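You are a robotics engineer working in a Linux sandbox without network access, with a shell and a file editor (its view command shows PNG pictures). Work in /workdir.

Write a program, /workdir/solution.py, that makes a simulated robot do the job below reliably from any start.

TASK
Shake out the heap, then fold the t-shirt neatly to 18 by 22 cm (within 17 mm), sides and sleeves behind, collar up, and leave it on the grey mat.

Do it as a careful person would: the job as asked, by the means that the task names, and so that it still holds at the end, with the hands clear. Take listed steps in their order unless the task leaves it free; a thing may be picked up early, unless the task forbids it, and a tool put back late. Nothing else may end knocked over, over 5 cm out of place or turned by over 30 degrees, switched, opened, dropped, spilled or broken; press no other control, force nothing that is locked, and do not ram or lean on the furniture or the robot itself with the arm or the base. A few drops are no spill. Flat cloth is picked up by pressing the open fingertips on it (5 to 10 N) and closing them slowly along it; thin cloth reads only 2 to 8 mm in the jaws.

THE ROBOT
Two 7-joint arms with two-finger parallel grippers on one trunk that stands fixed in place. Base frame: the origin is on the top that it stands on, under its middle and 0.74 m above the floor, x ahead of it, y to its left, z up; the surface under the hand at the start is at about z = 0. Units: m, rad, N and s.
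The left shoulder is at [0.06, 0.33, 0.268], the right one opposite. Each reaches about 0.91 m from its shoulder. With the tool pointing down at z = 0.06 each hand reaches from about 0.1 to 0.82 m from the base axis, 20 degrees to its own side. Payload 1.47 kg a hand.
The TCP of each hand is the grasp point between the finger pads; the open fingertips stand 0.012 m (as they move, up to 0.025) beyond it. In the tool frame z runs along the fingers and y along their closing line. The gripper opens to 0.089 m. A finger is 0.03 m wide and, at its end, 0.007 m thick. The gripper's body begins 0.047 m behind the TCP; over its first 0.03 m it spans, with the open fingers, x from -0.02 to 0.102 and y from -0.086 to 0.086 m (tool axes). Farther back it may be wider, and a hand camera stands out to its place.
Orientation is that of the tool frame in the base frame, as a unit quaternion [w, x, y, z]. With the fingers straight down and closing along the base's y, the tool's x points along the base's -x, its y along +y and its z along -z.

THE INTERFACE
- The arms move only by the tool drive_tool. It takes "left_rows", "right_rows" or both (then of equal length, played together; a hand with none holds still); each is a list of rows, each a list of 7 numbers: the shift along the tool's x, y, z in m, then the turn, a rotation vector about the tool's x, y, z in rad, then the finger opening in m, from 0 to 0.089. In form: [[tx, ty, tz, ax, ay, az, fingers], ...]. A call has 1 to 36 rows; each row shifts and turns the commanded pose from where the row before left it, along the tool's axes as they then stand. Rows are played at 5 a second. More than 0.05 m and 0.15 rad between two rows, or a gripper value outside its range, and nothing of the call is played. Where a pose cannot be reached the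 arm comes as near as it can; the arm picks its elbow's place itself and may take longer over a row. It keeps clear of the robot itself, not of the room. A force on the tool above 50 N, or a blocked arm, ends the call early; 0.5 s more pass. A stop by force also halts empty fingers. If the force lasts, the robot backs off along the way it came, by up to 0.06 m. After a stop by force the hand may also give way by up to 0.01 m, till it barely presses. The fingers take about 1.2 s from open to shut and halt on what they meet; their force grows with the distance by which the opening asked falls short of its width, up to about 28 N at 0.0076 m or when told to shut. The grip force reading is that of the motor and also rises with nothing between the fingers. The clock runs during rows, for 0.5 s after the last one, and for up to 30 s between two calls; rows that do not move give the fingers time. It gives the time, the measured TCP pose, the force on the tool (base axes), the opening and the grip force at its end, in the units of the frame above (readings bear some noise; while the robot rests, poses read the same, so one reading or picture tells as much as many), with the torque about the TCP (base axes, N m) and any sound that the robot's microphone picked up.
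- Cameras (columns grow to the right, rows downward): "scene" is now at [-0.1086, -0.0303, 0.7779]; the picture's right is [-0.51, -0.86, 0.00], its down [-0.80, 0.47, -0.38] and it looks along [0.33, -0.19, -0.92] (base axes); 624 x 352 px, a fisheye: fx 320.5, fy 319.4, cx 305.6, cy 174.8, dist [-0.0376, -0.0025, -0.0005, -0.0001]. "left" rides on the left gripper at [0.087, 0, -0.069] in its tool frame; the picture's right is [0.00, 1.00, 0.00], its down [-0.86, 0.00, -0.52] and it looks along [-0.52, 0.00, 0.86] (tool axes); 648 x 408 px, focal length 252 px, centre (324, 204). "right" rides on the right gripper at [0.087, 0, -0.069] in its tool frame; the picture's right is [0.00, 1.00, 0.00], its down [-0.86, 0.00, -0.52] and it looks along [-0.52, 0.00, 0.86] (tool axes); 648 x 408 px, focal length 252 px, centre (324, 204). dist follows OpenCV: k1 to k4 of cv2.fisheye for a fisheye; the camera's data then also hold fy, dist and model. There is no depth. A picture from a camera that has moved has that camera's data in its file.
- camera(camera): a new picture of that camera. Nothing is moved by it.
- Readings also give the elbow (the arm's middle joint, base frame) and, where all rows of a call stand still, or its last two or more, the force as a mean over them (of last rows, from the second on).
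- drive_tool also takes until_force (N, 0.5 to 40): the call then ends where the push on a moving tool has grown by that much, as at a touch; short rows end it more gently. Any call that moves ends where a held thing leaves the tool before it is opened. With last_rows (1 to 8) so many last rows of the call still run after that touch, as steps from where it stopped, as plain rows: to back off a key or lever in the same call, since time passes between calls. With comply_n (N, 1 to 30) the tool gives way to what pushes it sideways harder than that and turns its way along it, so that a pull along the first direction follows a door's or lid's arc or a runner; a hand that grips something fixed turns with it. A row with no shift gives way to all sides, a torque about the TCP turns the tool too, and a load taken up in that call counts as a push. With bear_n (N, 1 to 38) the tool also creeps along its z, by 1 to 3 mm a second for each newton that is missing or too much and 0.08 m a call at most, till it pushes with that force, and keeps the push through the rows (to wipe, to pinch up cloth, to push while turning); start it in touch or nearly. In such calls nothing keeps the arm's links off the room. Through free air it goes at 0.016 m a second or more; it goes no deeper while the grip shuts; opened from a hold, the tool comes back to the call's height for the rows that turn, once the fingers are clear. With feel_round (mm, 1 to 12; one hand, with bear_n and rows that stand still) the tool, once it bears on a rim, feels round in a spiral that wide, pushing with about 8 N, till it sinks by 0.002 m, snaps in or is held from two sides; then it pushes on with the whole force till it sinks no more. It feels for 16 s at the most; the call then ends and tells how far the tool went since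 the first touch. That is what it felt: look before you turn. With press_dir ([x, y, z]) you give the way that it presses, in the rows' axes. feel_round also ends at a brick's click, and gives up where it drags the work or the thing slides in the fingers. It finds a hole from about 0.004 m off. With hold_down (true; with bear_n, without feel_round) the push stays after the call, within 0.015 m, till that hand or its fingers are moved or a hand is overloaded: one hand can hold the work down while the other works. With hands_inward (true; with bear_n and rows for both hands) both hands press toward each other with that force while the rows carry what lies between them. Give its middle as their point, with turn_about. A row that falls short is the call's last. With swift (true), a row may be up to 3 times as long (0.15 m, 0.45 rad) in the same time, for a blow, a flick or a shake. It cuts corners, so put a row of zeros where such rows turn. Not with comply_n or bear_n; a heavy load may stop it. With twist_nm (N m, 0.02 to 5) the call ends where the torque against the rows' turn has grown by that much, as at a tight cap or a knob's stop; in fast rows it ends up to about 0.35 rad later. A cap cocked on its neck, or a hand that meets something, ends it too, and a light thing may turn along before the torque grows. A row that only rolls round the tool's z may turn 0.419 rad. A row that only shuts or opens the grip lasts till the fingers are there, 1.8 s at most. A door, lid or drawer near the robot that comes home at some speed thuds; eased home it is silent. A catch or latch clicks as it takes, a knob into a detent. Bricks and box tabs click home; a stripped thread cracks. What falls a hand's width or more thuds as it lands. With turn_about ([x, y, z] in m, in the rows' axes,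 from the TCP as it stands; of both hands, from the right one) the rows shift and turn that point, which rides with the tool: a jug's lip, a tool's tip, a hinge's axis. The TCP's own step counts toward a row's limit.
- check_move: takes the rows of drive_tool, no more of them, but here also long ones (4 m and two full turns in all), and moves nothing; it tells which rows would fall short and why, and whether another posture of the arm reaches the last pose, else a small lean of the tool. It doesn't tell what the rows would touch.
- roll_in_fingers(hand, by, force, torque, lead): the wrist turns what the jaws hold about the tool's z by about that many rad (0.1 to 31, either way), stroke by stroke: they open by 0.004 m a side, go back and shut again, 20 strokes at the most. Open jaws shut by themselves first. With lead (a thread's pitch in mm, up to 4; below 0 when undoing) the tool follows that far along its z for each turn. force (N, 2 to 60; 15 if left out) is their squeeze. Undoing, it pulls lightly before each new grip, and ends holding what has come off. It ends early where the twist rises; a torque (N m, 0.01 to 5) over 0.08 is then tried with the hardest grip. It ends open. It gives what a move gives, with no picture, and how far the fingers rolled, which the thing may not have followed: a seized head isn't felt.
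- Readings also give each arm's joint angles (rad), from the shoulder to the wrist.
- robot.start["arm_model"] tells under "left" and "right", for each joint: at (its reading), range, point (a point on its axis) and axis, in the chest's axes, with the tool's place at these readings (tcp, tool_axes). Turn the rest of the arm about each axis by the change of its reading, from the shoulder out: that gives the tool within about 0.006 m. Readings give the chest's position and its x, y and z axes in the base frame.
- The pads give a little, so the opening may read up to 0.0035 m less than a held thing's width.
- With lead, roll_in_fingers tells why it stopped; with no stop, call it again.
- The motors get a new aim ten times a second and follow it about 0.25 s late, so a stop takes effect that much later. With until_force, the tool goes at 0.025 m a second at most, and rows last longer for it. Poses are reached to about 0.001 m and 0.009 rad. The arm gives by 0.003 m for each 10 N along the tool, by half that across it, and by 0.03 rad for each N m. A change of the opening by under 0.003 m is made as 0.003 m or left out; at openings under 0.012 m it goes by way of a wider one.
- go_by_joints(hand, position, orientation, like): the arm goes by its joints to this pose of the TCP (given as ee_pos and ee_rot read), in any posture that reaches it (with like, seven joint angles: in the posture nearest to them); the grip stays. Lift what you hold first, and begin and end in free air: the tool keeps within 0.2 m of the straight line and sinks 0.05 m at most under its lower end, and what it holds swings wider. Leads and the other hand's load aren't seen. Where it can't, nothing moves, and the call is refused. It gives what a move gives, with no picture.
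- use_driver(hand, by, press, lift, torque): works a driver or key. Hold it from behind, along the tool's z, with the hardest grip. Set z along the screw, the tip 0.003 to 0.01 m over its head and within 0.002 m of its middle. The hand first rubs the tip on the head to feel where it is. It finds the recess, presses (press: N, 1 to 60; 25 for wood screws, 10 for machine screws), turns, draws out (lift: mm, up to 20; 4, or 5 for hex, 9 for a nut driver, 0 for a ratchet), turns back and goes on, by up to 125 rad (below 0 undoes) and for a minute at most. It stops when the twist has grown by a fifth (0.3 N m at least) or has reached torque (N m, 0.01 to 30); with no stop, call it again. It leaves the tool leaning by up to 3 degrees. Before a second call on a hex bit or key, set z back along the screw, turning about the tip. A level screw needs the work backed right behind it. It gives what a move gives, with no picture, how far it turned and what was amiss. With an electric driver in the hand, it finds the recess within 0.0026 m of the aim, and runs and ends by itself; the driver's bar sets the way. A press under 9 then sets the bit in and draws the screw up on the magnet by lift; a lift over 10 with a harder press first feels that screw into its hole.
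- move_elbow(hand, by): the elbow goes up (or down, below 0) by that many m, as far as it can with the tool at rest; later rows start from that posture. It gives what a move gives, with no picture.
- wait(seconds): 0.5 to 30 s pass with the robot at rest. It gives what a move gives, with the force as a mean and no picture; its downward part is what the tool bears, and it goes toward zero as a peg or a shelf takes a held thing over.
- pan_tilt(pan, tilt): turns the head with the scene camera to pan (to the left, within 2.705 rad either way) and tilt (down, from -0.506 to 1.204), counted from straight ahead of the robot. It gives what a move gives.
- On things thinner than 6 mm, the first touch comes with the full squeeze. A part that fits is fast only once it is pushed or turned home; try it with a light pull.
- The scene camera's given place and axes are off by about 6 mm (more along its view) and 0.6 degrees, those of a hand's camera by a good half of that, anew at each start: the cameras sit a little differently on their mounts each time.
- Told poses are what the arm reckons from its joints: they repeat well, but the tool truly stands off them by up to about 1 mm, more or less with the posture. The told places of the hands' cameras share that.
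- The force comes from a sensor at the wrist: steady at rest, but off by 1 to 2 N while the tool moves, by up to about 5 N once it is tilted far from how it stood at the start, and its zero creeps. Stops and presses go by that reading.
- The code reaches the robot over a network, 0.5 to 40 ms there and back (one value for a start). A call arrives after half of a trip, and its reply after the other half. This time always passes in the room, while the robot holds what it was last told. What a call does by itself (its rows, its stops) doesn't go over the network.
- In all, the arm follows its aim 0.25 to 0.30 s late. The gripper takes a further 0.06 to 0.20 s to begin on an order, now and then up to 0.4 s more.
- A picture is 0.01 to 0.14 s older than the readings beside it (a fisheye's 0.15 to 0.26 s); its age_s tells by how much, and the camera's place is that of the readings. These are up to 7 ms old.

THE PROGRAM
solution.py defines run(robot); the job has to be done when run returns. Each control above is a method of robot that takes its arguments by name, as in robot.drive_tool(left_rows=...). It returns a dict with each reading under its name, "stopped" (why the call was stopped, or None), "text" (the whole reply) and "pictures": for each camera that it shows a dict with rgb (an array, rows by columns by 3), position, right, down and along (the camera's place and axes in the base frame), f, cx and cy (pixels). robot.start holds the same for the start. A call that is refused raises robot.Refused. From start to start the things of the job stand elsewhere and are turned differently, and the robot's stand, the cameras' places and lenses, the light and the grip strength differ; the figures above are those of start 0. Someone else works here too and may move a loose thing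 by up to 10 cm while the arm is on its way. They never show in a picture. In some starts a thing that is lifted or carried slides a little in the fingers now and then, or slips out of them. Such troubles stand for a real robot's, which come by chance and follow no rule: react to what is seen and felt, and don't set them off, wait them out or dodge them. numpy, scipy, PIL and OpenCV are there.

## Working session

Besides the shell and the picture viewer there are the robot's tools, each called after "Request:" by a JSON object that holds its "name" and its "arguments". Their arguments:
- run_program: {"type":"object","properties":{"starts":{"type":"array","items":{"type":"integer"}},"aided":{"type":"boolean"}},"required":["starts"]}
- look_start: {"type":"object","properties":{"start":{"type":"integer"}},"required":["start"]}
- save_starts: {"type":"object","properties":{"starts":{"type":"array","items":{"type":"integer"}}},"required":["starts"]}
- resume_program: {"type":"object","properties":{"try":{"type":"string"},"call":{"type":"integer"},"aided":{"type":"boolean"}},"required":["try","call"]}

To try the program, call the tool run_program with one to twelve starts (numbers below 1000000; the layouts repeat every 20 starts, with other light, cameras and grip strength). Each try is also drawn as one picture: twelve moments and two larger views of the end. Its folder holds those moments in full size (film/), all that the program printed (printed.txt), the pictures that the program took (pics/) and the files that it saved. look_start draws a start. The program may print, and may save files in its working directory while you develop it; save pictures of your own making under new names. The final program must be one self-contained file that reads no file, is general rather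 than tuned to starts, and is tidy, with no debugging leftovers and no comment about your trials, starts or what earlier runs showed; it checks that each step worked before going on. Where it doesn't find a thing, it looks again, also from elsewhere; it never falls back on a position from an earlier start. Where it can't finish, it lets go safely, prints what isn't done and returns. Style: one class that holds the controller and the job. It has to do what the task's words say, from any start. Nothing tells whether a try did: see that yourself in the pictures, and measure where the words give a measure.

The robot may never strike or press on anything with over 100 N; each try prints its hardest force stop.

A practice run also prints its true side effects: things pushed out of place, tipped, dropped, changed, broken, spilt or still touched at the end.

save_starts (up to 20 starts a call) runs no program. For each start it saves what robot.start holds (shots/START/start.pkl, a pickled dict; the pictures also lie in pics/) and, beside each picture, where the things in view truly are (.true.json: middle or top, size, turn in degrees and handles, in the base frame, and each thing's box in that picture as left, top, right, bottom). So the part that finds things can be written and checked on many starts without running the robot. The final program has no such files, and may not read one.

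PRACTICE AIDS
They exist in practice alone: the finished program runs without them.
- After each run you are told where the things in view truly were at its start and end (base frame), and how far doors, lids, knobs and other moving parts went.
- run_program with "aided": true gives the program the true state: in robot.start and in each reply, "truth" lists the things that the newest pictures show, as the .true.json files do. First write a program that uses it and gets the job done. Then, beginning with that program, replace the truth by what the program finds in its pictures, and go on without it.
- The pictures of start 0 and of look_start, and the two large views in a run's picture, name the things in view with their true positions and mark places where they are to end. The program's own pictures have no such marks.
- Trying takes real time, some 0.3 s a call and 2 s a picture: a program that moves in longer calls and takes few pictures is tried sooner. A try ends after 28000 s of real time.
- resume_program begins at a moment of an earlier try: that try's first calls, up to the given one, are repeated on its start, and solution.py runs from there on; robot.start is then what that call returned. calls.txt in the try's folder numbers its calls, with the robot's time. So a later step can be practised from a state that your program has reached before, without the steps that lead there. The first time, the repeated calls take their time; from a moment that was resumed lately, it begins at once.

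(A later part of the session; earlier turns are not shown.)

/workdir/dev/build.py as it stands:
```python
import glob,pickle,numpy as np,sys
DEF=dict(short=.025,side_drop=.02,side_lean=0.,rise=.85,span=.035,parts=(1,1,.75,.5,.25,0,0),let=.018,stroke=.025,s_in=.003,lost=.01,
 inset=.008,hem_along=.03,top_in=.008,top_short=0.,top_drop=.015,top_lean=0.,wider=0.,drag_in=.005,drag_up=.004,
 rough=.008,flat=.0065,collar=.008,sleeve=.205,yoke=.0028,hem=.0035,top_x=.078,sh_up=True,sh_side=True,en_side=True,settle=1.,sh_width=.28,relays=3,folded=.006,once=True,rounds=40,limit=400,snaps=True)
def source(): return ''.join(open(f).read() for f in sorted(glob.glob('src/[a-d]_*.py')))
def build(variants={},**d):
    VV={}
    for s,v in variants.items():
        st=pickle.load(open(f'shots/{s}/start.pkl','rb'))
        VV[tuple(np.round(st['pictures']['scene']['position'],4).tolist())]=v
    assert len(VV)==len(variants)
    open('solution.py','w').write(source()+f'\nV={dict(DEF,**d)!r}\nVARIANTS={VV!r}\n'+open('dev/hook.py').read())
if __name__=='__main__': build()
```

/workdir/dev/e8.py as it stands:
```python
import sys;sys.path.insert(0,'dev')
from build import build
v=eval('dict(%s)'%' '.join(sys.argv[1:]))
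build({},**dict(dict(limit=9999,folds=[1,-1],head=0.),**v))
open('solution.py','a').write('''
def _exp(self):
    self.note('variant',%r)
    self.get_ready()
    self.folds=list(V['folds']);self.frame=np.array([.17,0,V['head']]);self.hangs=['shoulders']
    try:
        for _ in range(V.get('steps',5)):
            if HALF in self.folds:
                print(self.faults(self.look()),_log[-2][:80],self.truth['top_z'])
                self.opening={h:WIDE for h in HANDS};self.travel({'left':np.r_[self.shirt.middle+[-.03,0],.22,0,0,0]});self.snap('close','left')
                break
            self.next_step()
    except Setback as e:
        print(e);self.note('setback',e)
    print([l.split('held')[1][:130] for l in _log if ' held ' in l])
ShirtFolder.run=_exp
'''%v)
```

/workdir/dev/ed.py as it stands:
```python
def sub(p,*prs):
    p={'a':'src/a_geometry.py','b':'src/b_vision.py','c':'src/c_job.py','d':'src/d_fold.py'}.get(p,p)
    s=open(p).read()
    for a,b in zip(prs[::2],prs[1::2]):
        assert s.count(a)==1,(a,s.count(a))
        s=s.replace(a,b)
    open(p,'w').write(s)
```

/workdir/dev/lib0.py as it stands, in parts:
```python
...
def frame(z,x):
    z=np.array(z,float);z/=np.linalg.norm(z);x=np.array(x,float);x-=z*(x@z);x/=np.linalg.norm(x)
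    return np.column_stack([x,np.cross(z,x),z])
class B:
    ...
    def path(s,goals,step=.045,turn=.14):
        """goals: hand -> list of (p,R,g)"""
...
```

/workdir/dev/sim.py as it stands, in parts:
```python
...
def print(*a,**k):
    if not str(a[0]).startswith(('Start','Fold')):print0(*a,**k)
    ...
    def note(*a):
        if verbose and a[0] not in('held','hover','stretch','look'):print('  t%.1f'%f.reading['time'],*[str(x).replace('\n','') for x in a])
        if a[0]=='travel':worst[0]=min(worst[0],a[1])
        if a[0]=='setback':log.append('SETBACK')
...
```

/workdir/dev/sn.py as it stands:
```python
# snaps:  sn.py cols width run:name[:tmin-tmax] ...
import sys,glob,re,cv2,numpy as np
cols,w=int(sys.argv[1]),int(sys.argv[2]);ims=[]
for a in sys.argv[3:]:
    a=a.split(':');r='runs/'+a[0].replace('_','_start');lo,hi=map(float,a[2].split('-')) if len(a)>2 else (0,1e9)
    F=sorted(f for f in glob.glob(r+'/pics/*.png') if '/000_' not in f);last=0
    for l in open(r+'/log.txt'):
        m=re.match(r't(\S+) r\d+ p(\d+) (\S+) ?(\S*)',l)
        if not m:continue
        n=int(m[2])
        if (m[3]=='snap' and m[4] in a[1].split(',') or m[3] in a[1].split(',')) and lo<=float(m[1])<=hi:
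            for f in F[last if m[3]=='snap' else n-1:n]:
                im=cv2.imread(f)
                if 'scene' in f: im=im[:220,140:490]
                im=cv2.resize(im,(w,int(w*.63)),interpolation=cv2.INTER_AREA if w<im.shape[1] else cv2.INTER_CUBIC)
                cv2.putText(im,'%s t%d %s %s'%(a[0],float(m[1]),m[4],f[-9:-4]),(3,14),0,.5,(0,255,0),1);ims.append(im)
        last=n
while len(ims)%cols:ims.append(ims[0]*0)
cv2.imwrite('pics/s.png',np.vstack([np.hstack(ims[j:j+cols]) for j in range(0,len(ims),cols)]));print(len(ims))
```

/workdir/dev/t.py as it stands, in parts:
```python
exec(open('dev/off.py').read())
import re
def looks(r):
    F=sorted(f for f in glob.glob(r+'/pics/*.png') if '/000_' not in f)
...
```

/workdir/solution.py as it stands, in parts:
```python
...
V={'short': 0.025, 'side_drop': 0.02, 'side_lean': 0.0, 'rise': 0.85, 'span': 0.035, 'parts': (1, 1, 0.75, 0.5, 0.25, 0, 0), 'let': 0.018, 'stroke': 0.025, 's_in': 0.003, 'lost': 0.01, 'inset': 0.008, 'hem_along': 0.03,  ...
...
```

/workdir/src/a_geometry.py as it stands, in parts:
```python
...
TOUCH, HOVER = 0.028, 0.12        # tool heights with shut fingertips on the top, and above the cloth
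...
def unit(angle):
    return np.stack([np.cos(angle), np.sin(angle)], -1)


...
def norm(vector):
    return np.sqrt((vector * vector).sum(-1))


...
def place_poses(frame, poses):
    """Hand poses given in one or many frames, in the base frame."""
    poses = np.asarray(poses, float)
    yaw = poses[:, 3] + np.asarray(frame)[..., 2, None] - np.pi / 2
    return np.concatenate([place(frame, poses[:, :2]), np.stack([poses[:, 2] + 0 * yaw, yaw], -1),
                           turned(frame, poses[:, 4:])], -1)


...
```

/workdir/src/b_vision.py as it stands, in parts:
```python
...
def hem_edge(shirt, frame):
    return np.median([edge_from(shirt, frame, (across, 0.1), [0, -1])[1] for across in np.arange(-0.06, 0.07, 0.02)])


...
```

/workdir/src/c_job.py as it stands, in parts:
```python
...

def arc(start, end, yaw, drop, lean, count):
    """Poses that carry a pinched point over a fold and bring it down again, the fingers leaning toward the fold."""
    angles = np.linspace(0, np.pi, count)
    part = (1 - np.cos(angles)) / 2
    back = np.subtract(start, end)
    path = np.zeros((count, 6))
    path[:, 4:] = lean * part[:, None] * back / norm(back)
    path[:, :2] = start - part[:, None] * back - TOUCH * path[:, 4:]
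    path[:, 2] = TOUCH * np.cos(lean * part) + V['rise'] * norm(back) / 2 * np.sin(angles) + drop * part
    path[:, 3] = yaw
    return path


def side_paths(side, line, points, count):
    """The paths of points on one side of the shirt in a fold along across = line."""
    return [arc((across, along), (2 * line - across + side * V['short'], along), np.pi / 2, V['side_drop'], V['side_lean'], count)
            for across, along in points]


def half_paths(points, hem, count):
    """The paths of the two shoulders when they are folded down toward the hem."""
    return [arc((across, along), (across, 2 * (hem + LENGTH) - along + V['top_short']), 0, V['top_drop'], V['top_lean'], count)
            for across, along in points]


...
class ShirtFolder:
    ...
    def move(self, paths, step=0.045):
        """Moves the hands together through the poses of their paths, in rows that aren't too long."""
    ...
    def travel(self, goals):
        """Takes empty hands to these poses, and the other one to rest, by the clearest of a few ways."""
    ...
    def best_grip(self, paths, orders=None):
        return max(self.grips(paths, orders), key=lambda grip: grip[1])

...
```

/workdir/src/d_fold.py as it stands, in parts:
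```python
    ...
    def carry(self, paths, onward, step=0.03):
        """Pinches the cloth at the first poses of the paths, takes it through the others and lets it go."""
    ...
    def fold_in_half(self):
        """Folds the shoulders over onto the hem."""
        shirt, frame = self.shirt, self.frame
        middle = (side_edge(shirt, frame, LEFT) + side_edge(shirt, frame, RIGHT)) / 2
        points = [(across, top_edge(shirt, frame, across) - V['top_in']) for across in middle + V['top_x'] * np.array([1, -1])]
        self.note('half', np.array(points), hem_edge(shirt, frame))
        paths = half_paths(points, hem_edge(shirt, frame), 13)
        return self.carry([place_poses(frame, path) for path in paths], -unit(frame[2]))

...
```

```bash
cd /workdir && sed 's/TRUTH.*//; s/  */ /g' runs/018_start19/log.txt | cut -c1-260; tail -n 3 runs/018_start19/trace.txt | sed 's/  */ /g' | cut -c1-600
```

```text
t362.1 r1909 p0 V None
t362.1 r1909 p0 variant {'top_in': 0.012, 'top_lean': 0.4, 'top_drop': 0.01}
t372.3 r1929 p3 travel 0.1265 0.0180
t376.3 r1937 p4 map namespace(frame=array([0.18 , 0. , 0.009]), low=array([-0.466, -0.27 ]), high=array([0.402, 0.276])) namespace(frame=array([0.18 , 0. , 0.009]), low=array([-0.698, -0.288]), high=array([0.642, 0.558])) namespace(frame=array([0.18 , 0. , 0.0
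t376.3 r1937 p4 travel 0.1214 0.0180
t377.6 r1940 p5 look [ 0.39 -0.009] 0.0747 0 True 
t377.6 r1940 p5 refit [ 0.174 -0.012 0.017] 0.0027 [np.float64(0.0895), np.float64(-0.0885)]
t377.6 r1940 p5 margins {1: 0.01, -1: 0.027, 0: -0.024}
t377.6 r1941 p5 drags [(np.float64(-0.101), array([ 0.152, -0.003, -0.004])), (np.float64(-0.037), array([ 0.208, -0.002, -0.01 ])), (np.float64(0.002), array([ 0.204, -0.03 , -0.118])), (np.float64(0.006), array([0.203, 0.025, 0.167]))]
t377.6 r1941 p5 carry {'left': array([[ 0.223, 0.075, 0.028, -1.554, 0. , 0. ], [ 0.238, 0.118, 0.032, -1.403, 0. , 0. ]]), 'right': array([[0.533, 0.079, 0.028, 1.588, 0. , 0. ], [0.544, 0.169, 0.032, 1.738, 0. , 0. ]])} 0.0396
t377.6 r1941 p5 travel 0.0633 0.0180
t382.9 r1951 p6 hover left [-0.008 -0.002] 0.0043 0.0516
t382.9 r1952 p7 hover right [-0.002 -0.004] 0.0160 0.0384
t387.8 r1996 p7 held [('l', 0.0044, array([0.217, 0.071, 0.029]), [1.7, 1.2, 6.5]), ('r', 0.0028, array([0.531, 0.077, 0.028]), [-1.7, 0.2, 6.0])]
t387.8 r1998 p9 snap pinched
t389.8 r2017 p9 held [('l', 0.0044, array([0.229, 0.118, 0.03 ]), [0.8, -0.1, 0.5]), ('r', 0.0028, array([0.542, 0.163, 0.028]), [-1.3, -1.0, 1.9])]
t389.8 r2019 p11 snap carried
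t392.9 r2040 p11 travel 0.0674 0.0180
t396.7 r2046 p12 look [0.414 0.058] 0.0741 0 True 
t396.7 r2046 p12 refit [0.199 0.03 0.145] 0.0031 [np.float64(0.089), np.float64(-0.0875)]
t396.7 r2046 p12 margins {1: 0.039, -1: -0.001, 0: 0.001}
t396.7 r2046 p12 half [[ 0.079 0.4 ] [-0.077 0.41 ]] 0.0030
t396.7 r2046 p12 carry {'right': array([[ 0.606, 0.01 , 0.028, -1.426, 0. , 0. ], [ 0.245, -0.042, 0.036, -1.426, 0.396, 0.058]]), 'left': array([[0.593, 0.166, 0.028, 1.716, 0. , 0. ], [0.212, 0.111, 0.036, 1.716, 0.396, 0.058]])} 0.0118
t396.7 r2046 p12 travel 0.0463 0.0180
t401.4 r2053 p13 hover right [-0.004 -0.01 ] 0.0139 0.0729
t401.4 r2054 p14 hover left [-0.008 -0.008] 0.0118 0.1052
t411.4 r2148 p14 held [('r', 0.002, array([0.604, 0.001, 0.028]), [-1.2, -0.5, 5.9]), ('l', 0.0088, array([0.587, 0.157, 0.029]), [0.1, -0.5, 5.3])]
t411.4 r2150 p16 snap pinched
t416.6 r2195 p16 setback an arm fell short of its aim
t416.6 r2195 p16 end
t403.5 drive_tool n3 l [0.585 0.158 0.035] el [0.246 0.271 0.493] q [ 0.3 0.54 0.02 1.9 -0.01 0.7 2.04] f [ 0. -0.2 0.2] | r [0.602 0. 0.036] el [ 0.274 -0.211 0.437] q [ 0.49 0.79 0.08 1.46 -0.07 0.9 2.01] f [0.2 0. 0.1] :: left joints allow a turn about the tool's z of: [5.76, -1.571] right joints allow a turn about the tool's z of: [1.396, -5.585]
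t411.4 drive_tool n7 l [0.587 0.157 0.029] el [0.249 0.27 0.49 ] q [ 0.3 0.55 0.01 1.9 -0.01 0.68 2.04] f [ 0.1 -0.5 5.3] | r [0.604 0.001 0.028] el [ 0.277 -0.21 0.433] q [ 0.49 0.81 0.07 1.46 -0.07 0.88 2.01] f [-1.2 -0.5 5.9] :: left joints allow a turn about the tool's z of: [5.76, -1.571] right joints allow a turn about the tool's z of: [1.396, -5.585]
t416.6 drive_tool n24 l [0.207 0.103 0.065] el [-0.055 0.356 0.541] q [ 0.55 -0.51 0.8 3.03 -0.06 0.44 3.07] f [ 0.1 -0.7 -0.1] | r [ 0.242 -0.053 0.05 ] el [ 0.003 -0.29 0.557] q [ 0.08 -0.27 1.03 2.91 -0.53 0.18 3.06] f [0.4 0.7 0.3] :: left hand out of reach, approached as far as the arm can: row 23 (row 23: the arm would meet the robot's body; short by 0.01 m and 0.0 rad) left joints allow a turn about the tool's z of: [6.283, 0.0] right joints allow a turn about the tool's z of: [0.524, -6.283]
```

```bash
cd /workdir && python3 dev/e8.py "top_in=.012,top_drop=.01"
```

```text
(no output)
```

Request:
{"name": "resume_program", "arguments": {"try": "016_start19", "call": 191, "aided": true}}

```text
start 19: the program ran to its end; ended at 411 s after 33 calls; force stops 0; side effects: none; picture: runs/019_start19/film.png
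truly, at the start (base frame, m): grey mat top [0.195, 0.02, 0.0], turned -90.0 degrees; yellow t-shirt middle [0.349, -0.516, 0.032], its own corners (two of the hem, then the upper outer ends) [[0.365, -0.438, 0.001], [0.353, -0.51, 0.001], [0.239, -0.535, 0.001], [0.437, -0.484, 0.001]], the middle of its top edge [0.303, -0.59, 0.005], 21% lying open
truly, at the end (base frame, m): grey mat top [0.195, 0.02, 0.0], turned -90.0 degrees; yellow t-shirt middle [0.274, -0.019, 0.014], its own corners (two of the hem, then the upper outer ends) [[0.177, -0.043, 0.017], [0.186, 0.004, 0.013], [0.24, -0.069, 0.021], [0.271, -0.088, 0.011]], the middle of its top edge [0.176, -0.007, 0.016], 25% lying open
[] t408.1 r205 p12 final 0.1760 0.2180 0.9349 830 0.0680 0.045
[" [('r', 0.0024, array([ 0.571, -0.095,  0.028]), [-0.6, 0.1, 6.4]), ('l', 0.0024, array([0.58 , 0.062, 0.029]), [0.5, -0.3, 5.6])]", " [('r', 0.0024, array([ 0.213, -0.099,  0.038]), [0.1, -0.2, 3.4]), ('l', 0.0024, array([0.195, 0.059, 0.036]), [0.0, 0.1, 2.4])]"]
t410.7 r211 p14 snap close t410.7 r211 p14 end
```

```bash
cd /workdir; python3 dev/sn.py 3 600 019_19:pinched,carried,close,look:385-999; grep -E 'half|hover|final' runs/019_start19/log.txt
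```

```text
6
t377.6 r30 p5 half [[ 0.079  0.4  ] [-0.077  0.413]] 0.0020
t382.9 r38 p6 hover right [-0.006 -0.01 ] 0.0141 0.0724
t382.9 r39 p7 hover left [-0.008 -0.008] 0.0053 0.0940
t408.1 r205 p12 final 0.1760 0.2180 0.9349 830 0.0680
t408.1 r206 p13 snap final
```

View /workdir/pics/s.png

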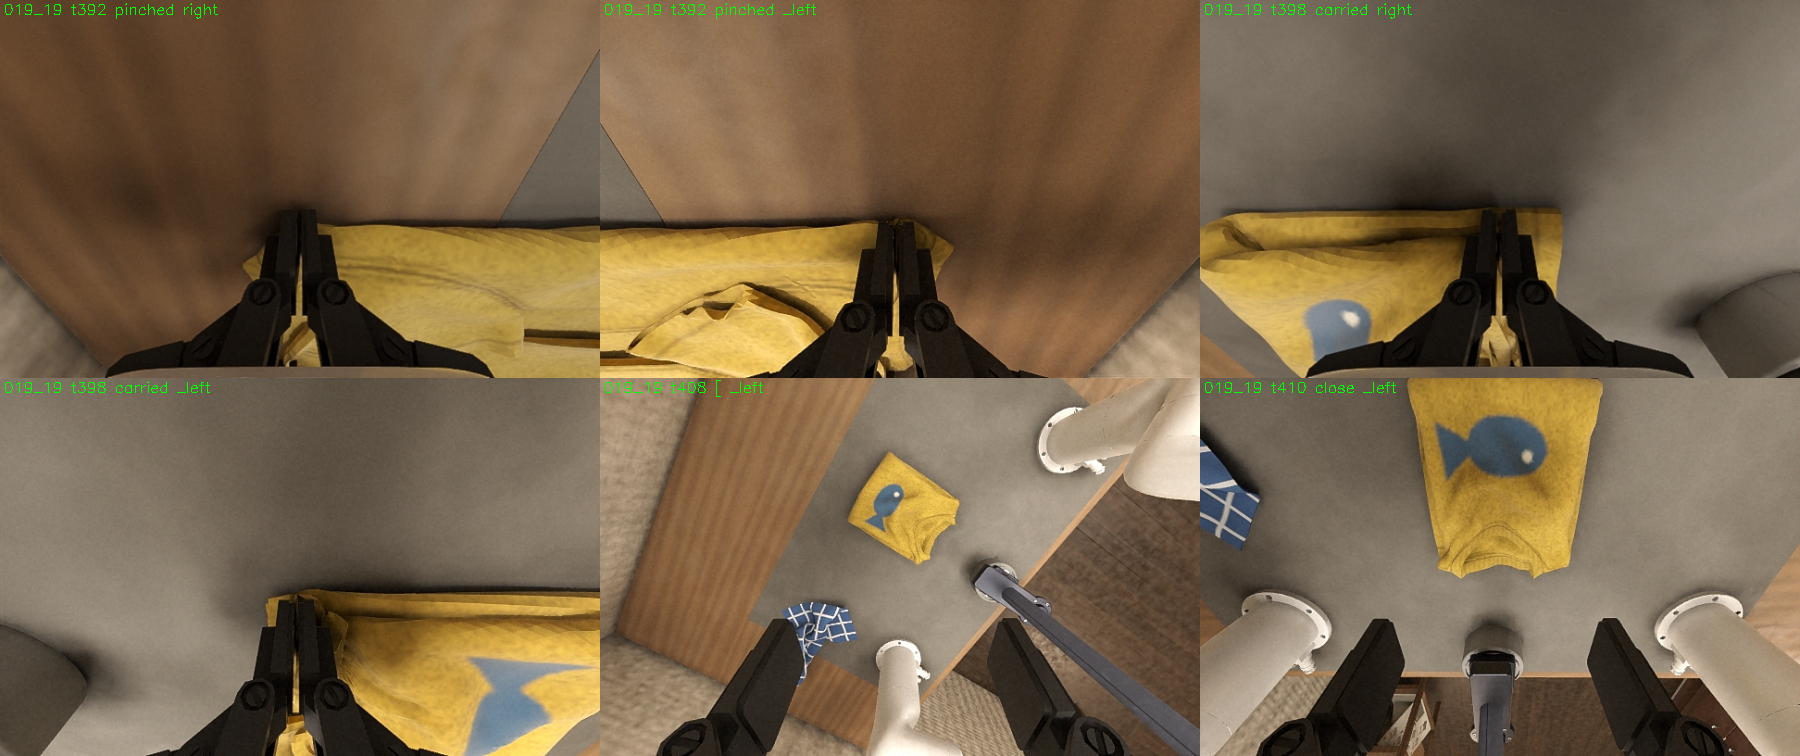

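```bash
cd /workdir && for f in runs/016_start{19,7,2}/log.txt runs/013_start27/log.txt; do echo $f; grep ' look ' $f | sed -E "s/^(t[0-9.]+) .* look \[[^]]*\] ([0-9.]+) .*'centre': \[[^,]*,[^,]*, ([0-9.]+)\].*'top_z': ([0-9.]+).*'lies_open': ([0-9.]+).*/\1 a\2 zc \3 top \4 open \5/" | tail -n 7 | cut -c1-80; done; grep ' look ' runs/019_start19/log.txt | sed 's/.*TRUTH//'
```

```text
runs/016_start19/log.txt
t184.1 a0.0933 zc 0.005 top 0.021 open 0.63
t216.4 a0.0888 zc 0.006 top 0.028 open 0.6
t255.3 a0.0915 zc 0.006 top 0.027 open 0.62
t299.8 a0.1477 zc 0.003 top 0.022 open 0.95
t339.4 a0.1055 zc 0.005 top 0.022 open 0.71
t362.1 a0.0731 zc 0.007 top 0.023 open 0.51
t384.3 a0.0732 zc 0.007 top 0.024 open 0.5
runs/016_start7/log.txt
t192.3 a0.0938 zc 0.006 top 0.027 open 0.64
t230.5 a0.1418 zc 0.004 top 0.027 open 0.93
t260.8 a0.1066 zc 0.006 top 0.031 open 0.71
t288.4 a0.0736 zc 0.008 top 0.043 open 0.5
t319.1 a0.0366 zc 0.015 top 0.038 open 0.26
t347.3 a0.0417 zc 0.017 top 0.047 open 0.29
t379.4 a0.0397 zc 0.019 top 0.057 open 0.27
runs/016_start2/log.txt
t204.1 a0.1050 zc 0.006 top 0.036 open 0.71
t224.6 a0.1057 zc 0.005 top 0.028 open 0.72
t250.5 a0.0734 zc 0.008 top 0.031 open 0.51
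t276.4 a0.0363 zc 0.016 top 0.045 open 0.26
t307.4 a0.0337 zc 0.024 top 0.087 open 0.23
t335.3 a0.0537 zc 0.014 top 0.042 open 0.37
t370.2 a0.0755 zc 0.008 top 0.037 open 0.51
runs/013_start27/log.txt
t49.5 a0.0561 zc 0.013 top 0.051 open 0.38
t84.3 a0.1029 zc 0.005 top 0.022 open 0.69
t124.2 a0.1438 zc 0.004 top 0.02 open 0.94
t154.6 a0.1087 zc 0.006 top 0.044 open 0.71
t188.9 a0.0716 zc 0.008 top 0.041 open 0.48
t216.7 a0.0367 zc 0.014 top 0.043 open 0.25
t228.2 a0.0347 zc 0.013 top 0.05 open 0.28
 {'centre': [0.393, -0.015, 0.007], 'corners': [[0.166, -0.104, 0.007], [0.577, -0.096, 0.007], [0.585, 0.078, 0.009], [0.172, 0.072, 0.012]], 'top_z': 0.023, 'own_corners': [[0.164, -0.047, 0.018], [0.18, 0.009, 0.017], [0.502, -0.068, 0.018], [0.493, 0.032, 0.02]], 'lies_open': 0.51, 'neck': [0.588, 0.002, 0.004]}
 {'centre': [0.274, -0.019, 0.014], 'corners': [[0.178, -0.105, 0.002], [0.366, -0.101, 0.018], [0.369, 0.073, 0.004], [0.172, 0.064, 0.025]], 'top_z': 0.045, 'own_corners': [[0.177, -0.043, 0.017], [0.186, 0.004, 0.013], [0.24, -0.069, 0.021], [0.271, -0.088, 0.011]], 'lies_open': 0.25, 'neck': [0.176, -0.007, 0.016]}
```

View /workdir/runs/019_start19/film.png

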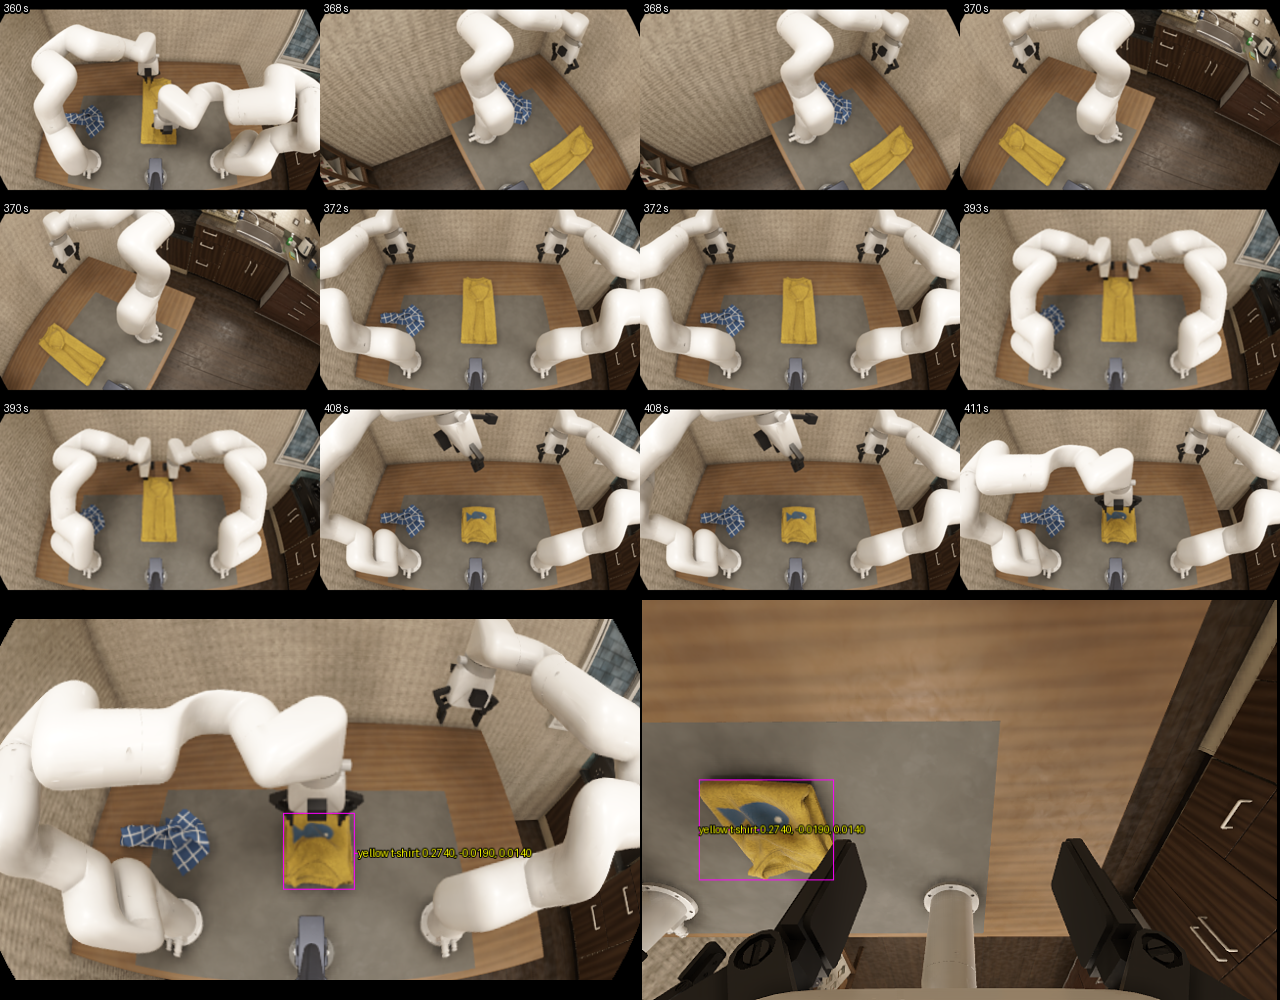

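```bash
cd /workdir && python3 - <<'E'
import sys;sys.path.insert(0,'dev')
from ed import sub
sub('c',"def arc(start, end, yaw, drop, lean, count):","def arc(start, end, yaw, drop, lean, rise, count):","V['rise'] * norm(back)","rise * norm(back)","V['side_lean'], count","V['side_lean'], V['rise'], count","V['top_lean'], count","V['top_lean'], V['top_rise'], count")
sub('d',"for path in paths], -unit(frame[2]))","for path in paths], -unit(frame[2]), V['top_step'])")
sub('dev/build.py',"top_in=.008,top_short=0.,top_drop=.015","top_in=.012,top_short=0.,top_rise=.85,top_step=.03,top_drop=.01")
sub('dev/e8.py',"""    print([l.split('held')[1][:130] for l in _log if ' held ' in l])""","""    print([re.findall(r"'[lr]', ([.\\\\d]+)",l) for l in _log if ' held ' in l])""","def _exp(self):","import re\ndef _exp(self):",
"self.travel({'left':np.r_[self.shirt.middle+[-.03,0],.22,0,0,0]})","self.travel({'left':np.r_[self.shirt.middle+[0,.14],.13,-1.57,0,-.5]})")
E
python3 dev/e8.py "top_rise=.3"
```

```text
(no output)
```

Request:
{"name": "resume_program", "arguments": {"try": "016_start19", "call": 191, "aided": true}}

```text
start 19: the program ran to its end; ended at 412 s after 35 calls; force stops 0; side effects: none; picture: runs/020_start19/film.png
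truly, at the start (base frame, m): grey mat top [0.195, 0.02, 0.0], turned -90.0 degrees; yellow t-shirt middle [0.349, -0.516, 0.032], its own corners (two of the hem, then the upper outer ends) [[0.365, -0.438, 0.001], [0.353, -0.51, 0.001], [0.239, -0.535, 0.001], [0.437, -0.484, 0.001]], the middle of its top edge [0.303, -0.59, 0.005], 21% lying open
truly, at the end (base frame, m): grey mat top [0.195, 0.02, 0.0], turned -90.0 degrees; yellow t-shirt middle [0.273, -0.015, 0.012], its own corners (two of the hem, then the upper outer ends) [[0.15, -0.052, 0.018], [0.163, 0.007, 0.017], [0.265, -0.067, 0.013], [0.272, 0.025, 0.009]], the middle of its top edge [0.199, -0.01, 0.016], 27% lying open; tea towel middle [0.296, 0.433, 0.017], its own corners [[0.334, 0.561, 0.001], [0.306, 0.468, 0.001], [0.186, 0.341, 0.001], [0.399, 0.377, 0.001]], 30% lying open
[] t408.1 r165 p12 final 0.1793 0.2200 0.9513 940 0.0779 0.041
[['0.0024', '0.0024'], ['0.0024', '0.0024']]
t412.1 r171 p14 snap close t412.1 r171 p14 end
```

```bash
cd /workdir && python3 dev/e8.py "top_rise=.55,top_step=.048"
```

```text
(no output)
```

Request:
{"name": "resume_program", "arguments": {"try": "016_start19", "call": 191, "aided": true}}

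```text
start 19: the program ran to its end; ended at 407 s after 34 calls; force stops 0; side effects: none; picture: runs/021_start19/film.png
truly, at the start (base frame, m): grey mat top [0.195, 0.02, 0.0], turned -90.0 degrees; yellow t-shirt middle [0.349, -0.516, 0.032], its own corners (two of the hem, then the upper outer ends) [[0.365, -0.438, 0.001], [0.353, -0.51, 0.001], [0.239, -0.535, 0.001], [0.437, -0.484, 0.001]], the middle of its top edge [0.303, -0.59, 0.005], 21% lying open
truly, at the end (base frame, m): grey mat top [0.195, 0.02, 0.0], turned -90.0 degrees; yellow t-shirt middle [0.279, -0.019, 0.013], its own corners (two of the hem, then the upper outer ends) [[0.173, -0.049, 0.018], [0.187, 0.006, 0.016], [0.257, -0.077, 0.014], [0.262, 0.028, 0.009]], the middle of its top edge [0.193, -0.011, 0.031], 26% lying open; tea towel middle [0.296, 0.433, 0.017], its own corners [[0.334, 0.561, 0.001], [0.306, 0.468, 0.001], [0.186, 0.341, 0.001], [0.399, 0.377, 0.001]], 30% lying open
[] t402.9 r198 p12 final 0.1780 0.2080 0.9501 954 0.0660 0.051
[['0.0024', '0.0024'], ['0.0024', '0.0024']]
t407.0 r203 p14 snap close t407.0 r203 p14 end
```

```bash
cd /workdir; python3 dev/sn.py 4 480 020_19:carried,close,look:385-999 021_19:carried,close,look:385-999
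```

```text
8
```

View /workdir/pics/s.png

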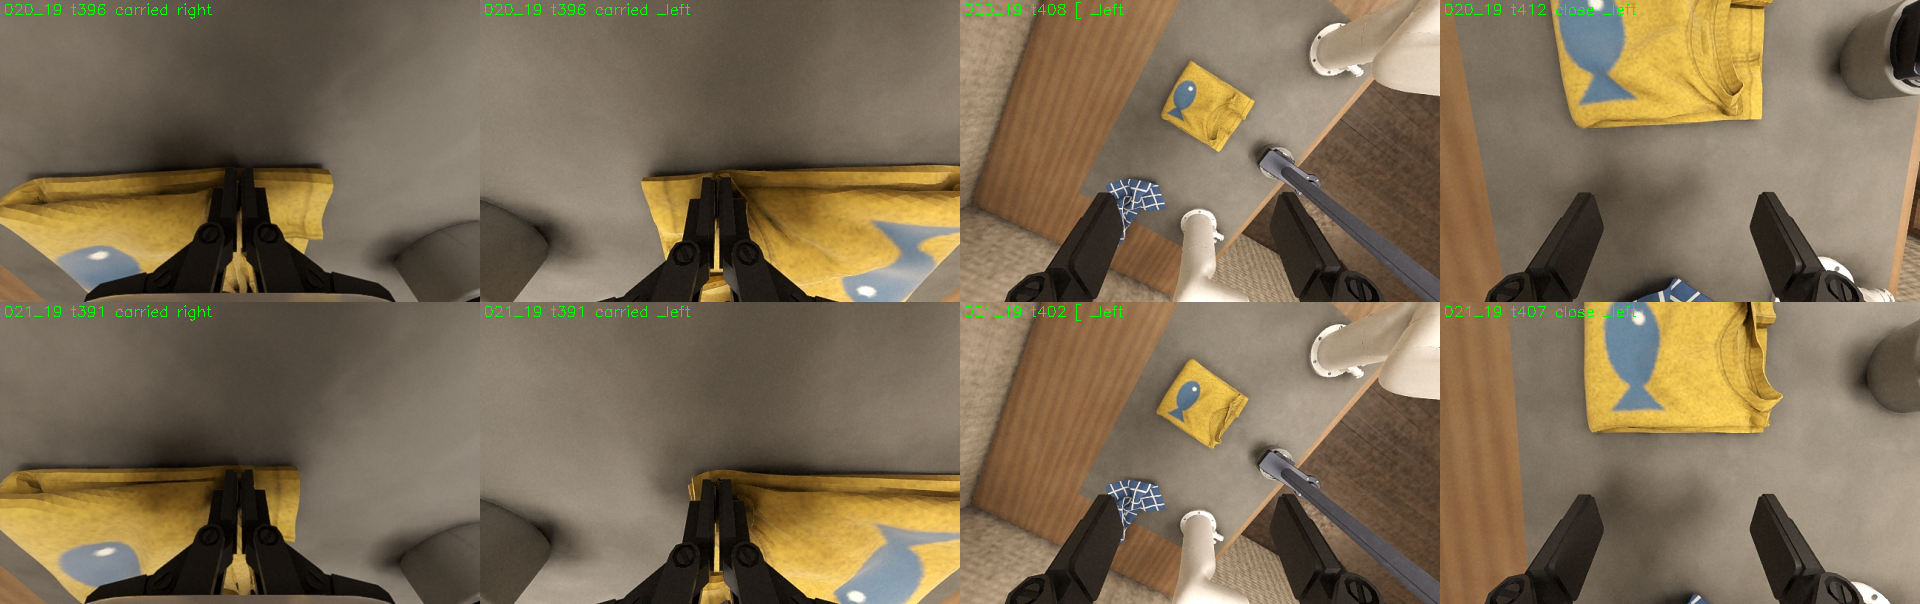

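```bash
cd /workdir && python3 - <<'E'
import sys;sys.path.insert(0,'dev')
from ed import sub
sub('d',"""        return self.carry([place_poses(frame, path) for path in paths], -unit(frame[2]), V['top_step'])
""","""        if not self.carry([place_poses(frame, path) for path in paths], -unit(frame[2]), V['top_step']):
            return False
        if V['sweep']:
            self.smooth(frame, middle, hem_edge(shirt, frame))
        return True

    def smooth(self, frame, across, along):
        \"\"\"Brushes over the collar at that place with shut fingers, to lay it flat.\"\"\"
        way = [(0.07, HOVER), (0.07, TOUCH + V['sweep'] + 0.005), (0.02, TOUCH + V['sweep']), (-0.02, TOUCH + V['sweep'] - 0.004), (-0.02, HOVER)]
        plan, margin = self.best_grip([place_poses(frame, [[across, along + step, height, 0, 0, 0] for step, height in way])])
        self.note('smooth', plan, margin)
        if margin > -0.005:
            self.opening.update({hand: 0.005 for hand in plan})
            self.travel({hand: path[0] for hand, path in plan.items()})
            self.snap('unswept', *plan)
            self.move({hand: path[1:] for hand, path in plan.items()}, 0.02)
""")
sub('dev/build.py',"top_short=0.,top_rise=.85,top_step=.03,top_drop=.01","top_short=-.012,top_rise=.5,top_step=.048,top_drop=.006,sweep=.018")
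E
python3 dev/e8.py "sweep=0"
```

```text
(no output)
```

Request:
{"name": "resume_program", "arguments": {"try": "016_start19", "call": 191, "aided": true}}

```text
start 19: the program ran to its end; ended at 412 s after 36 calls; force stops 0; side effects: none; picture: runs/022_start19/film.png
truly, at the start (base frame, m): grey mat top [0.195, 0.02, 0.0], turned -90.0 degrees; yellow t-shirt middle [0.349, -0.516, 0.032], its own corners (two of the hem, then the upper outer ends) [[0.365, -0.438, 0.001], [0.353, -0.51, 0.001], [0.239, -0.535, 0.001], [0.437, -0.484, 0.001]], the middle of its top edge [0.303, -0.59, 0.005], 21% lying open
truly, at the end (base frame, m): grey mat top [0.195, 0.02, 0.0], turned -90.0 degrees; yellow t-shirt middle [0.272, -0.016, 0.013], its own corners (two of the hem, then the upper outer ends) [[0.171, -0.046, 0.016], [0.181, 0.005, 0.013], [0.245, -0.076, 0.014], [0.25, 0.031, 0.009]], the middle of its top edge [0.184, -0.01, 0.013], 25% lying open; tea towel middle [0.296, 0.433, 0.017], its own corners [[0.334, 0.561, 0.001], [0.306, 0.468, 0.001], [0.186, 0.341, 0.001], [0.399, 0.377, 0.001]], 30% lying open
[] t407.9 r187 p12 final 0.1761 0.2072 0.9497 949 0.0760 0.037
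[['0.0024', '0.0024'], ['0.002', '0.0024']]
t411.7 r194 p14 snap close t411.7 r194 p14 end
```

```bash
cd /workdir && python3 dev/e8.py "stroke=0.,top_in=.008,span=.03"
```

```text
(no output)
```

Request:
{"name": "resume_program", "arguments": {"try": "016_start19", "call": 191, "aided": true}}

```text
start 19: the program ran to its end; ended at 395 s after 21 calls; force stops 0; side effects: tee is still touched; picture: runs/023_start19/film.png
truly, at the start (base frame, m): grey mat top [0.195, 0.02, 0.0], turned -90.0 degrees; yellow t-shirt middle [0.349, -0.516, 0.032], its own corners (two of the hem, then the upper outer ends) [[0.365, -0.438, 0.001], [0.353, -0.51, 0.001], [0.239, -0.535, 0.001], [0.437, -0.484, 0.001]], the middle of its top edge [0.303, -0.59, 0.005], 21% lying open
truly, at the end (base frame, m): grey mat top [0.195, 0.02, 0.0], turned -90.0 degrees; yellow t-shirt middle [0.273, 0.005, 0.014], its own corners (two of the hem, then the upper outer ends) [[0.159, -0.076, 0.018], [0.154, -0.017, 0.017], [0.291, -0.03, 0.041], [0.257, 0.041, 0.008]], the middle of its top edge [0.246, 0.079, 0.025], 28% lying open; tea towel middle [0.296, 0.433, 0.017], its own corners [[0.334, 0.561, 0.001], [0.306, 0.468, 0.001], [0.186, 0.341, 0.001], [0.399, 0.377, 0.001]], 30% lying open
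the right hand holds no cloth
[['0.0008', '0.002'], ['0.0004', '0.002']]
t394.9 r125 p9 setback the right hand holds no cloth t394.9 r125 p9 end
```

```bash
cd /workdir; python3 dev/sn.py 4 480 022_19:carried,close,look:385-999 023_19:carried,unswept,close:385-999; grep smooth runs/023*/log.txt | sed 's/  */ /g'
```

```text
4
```

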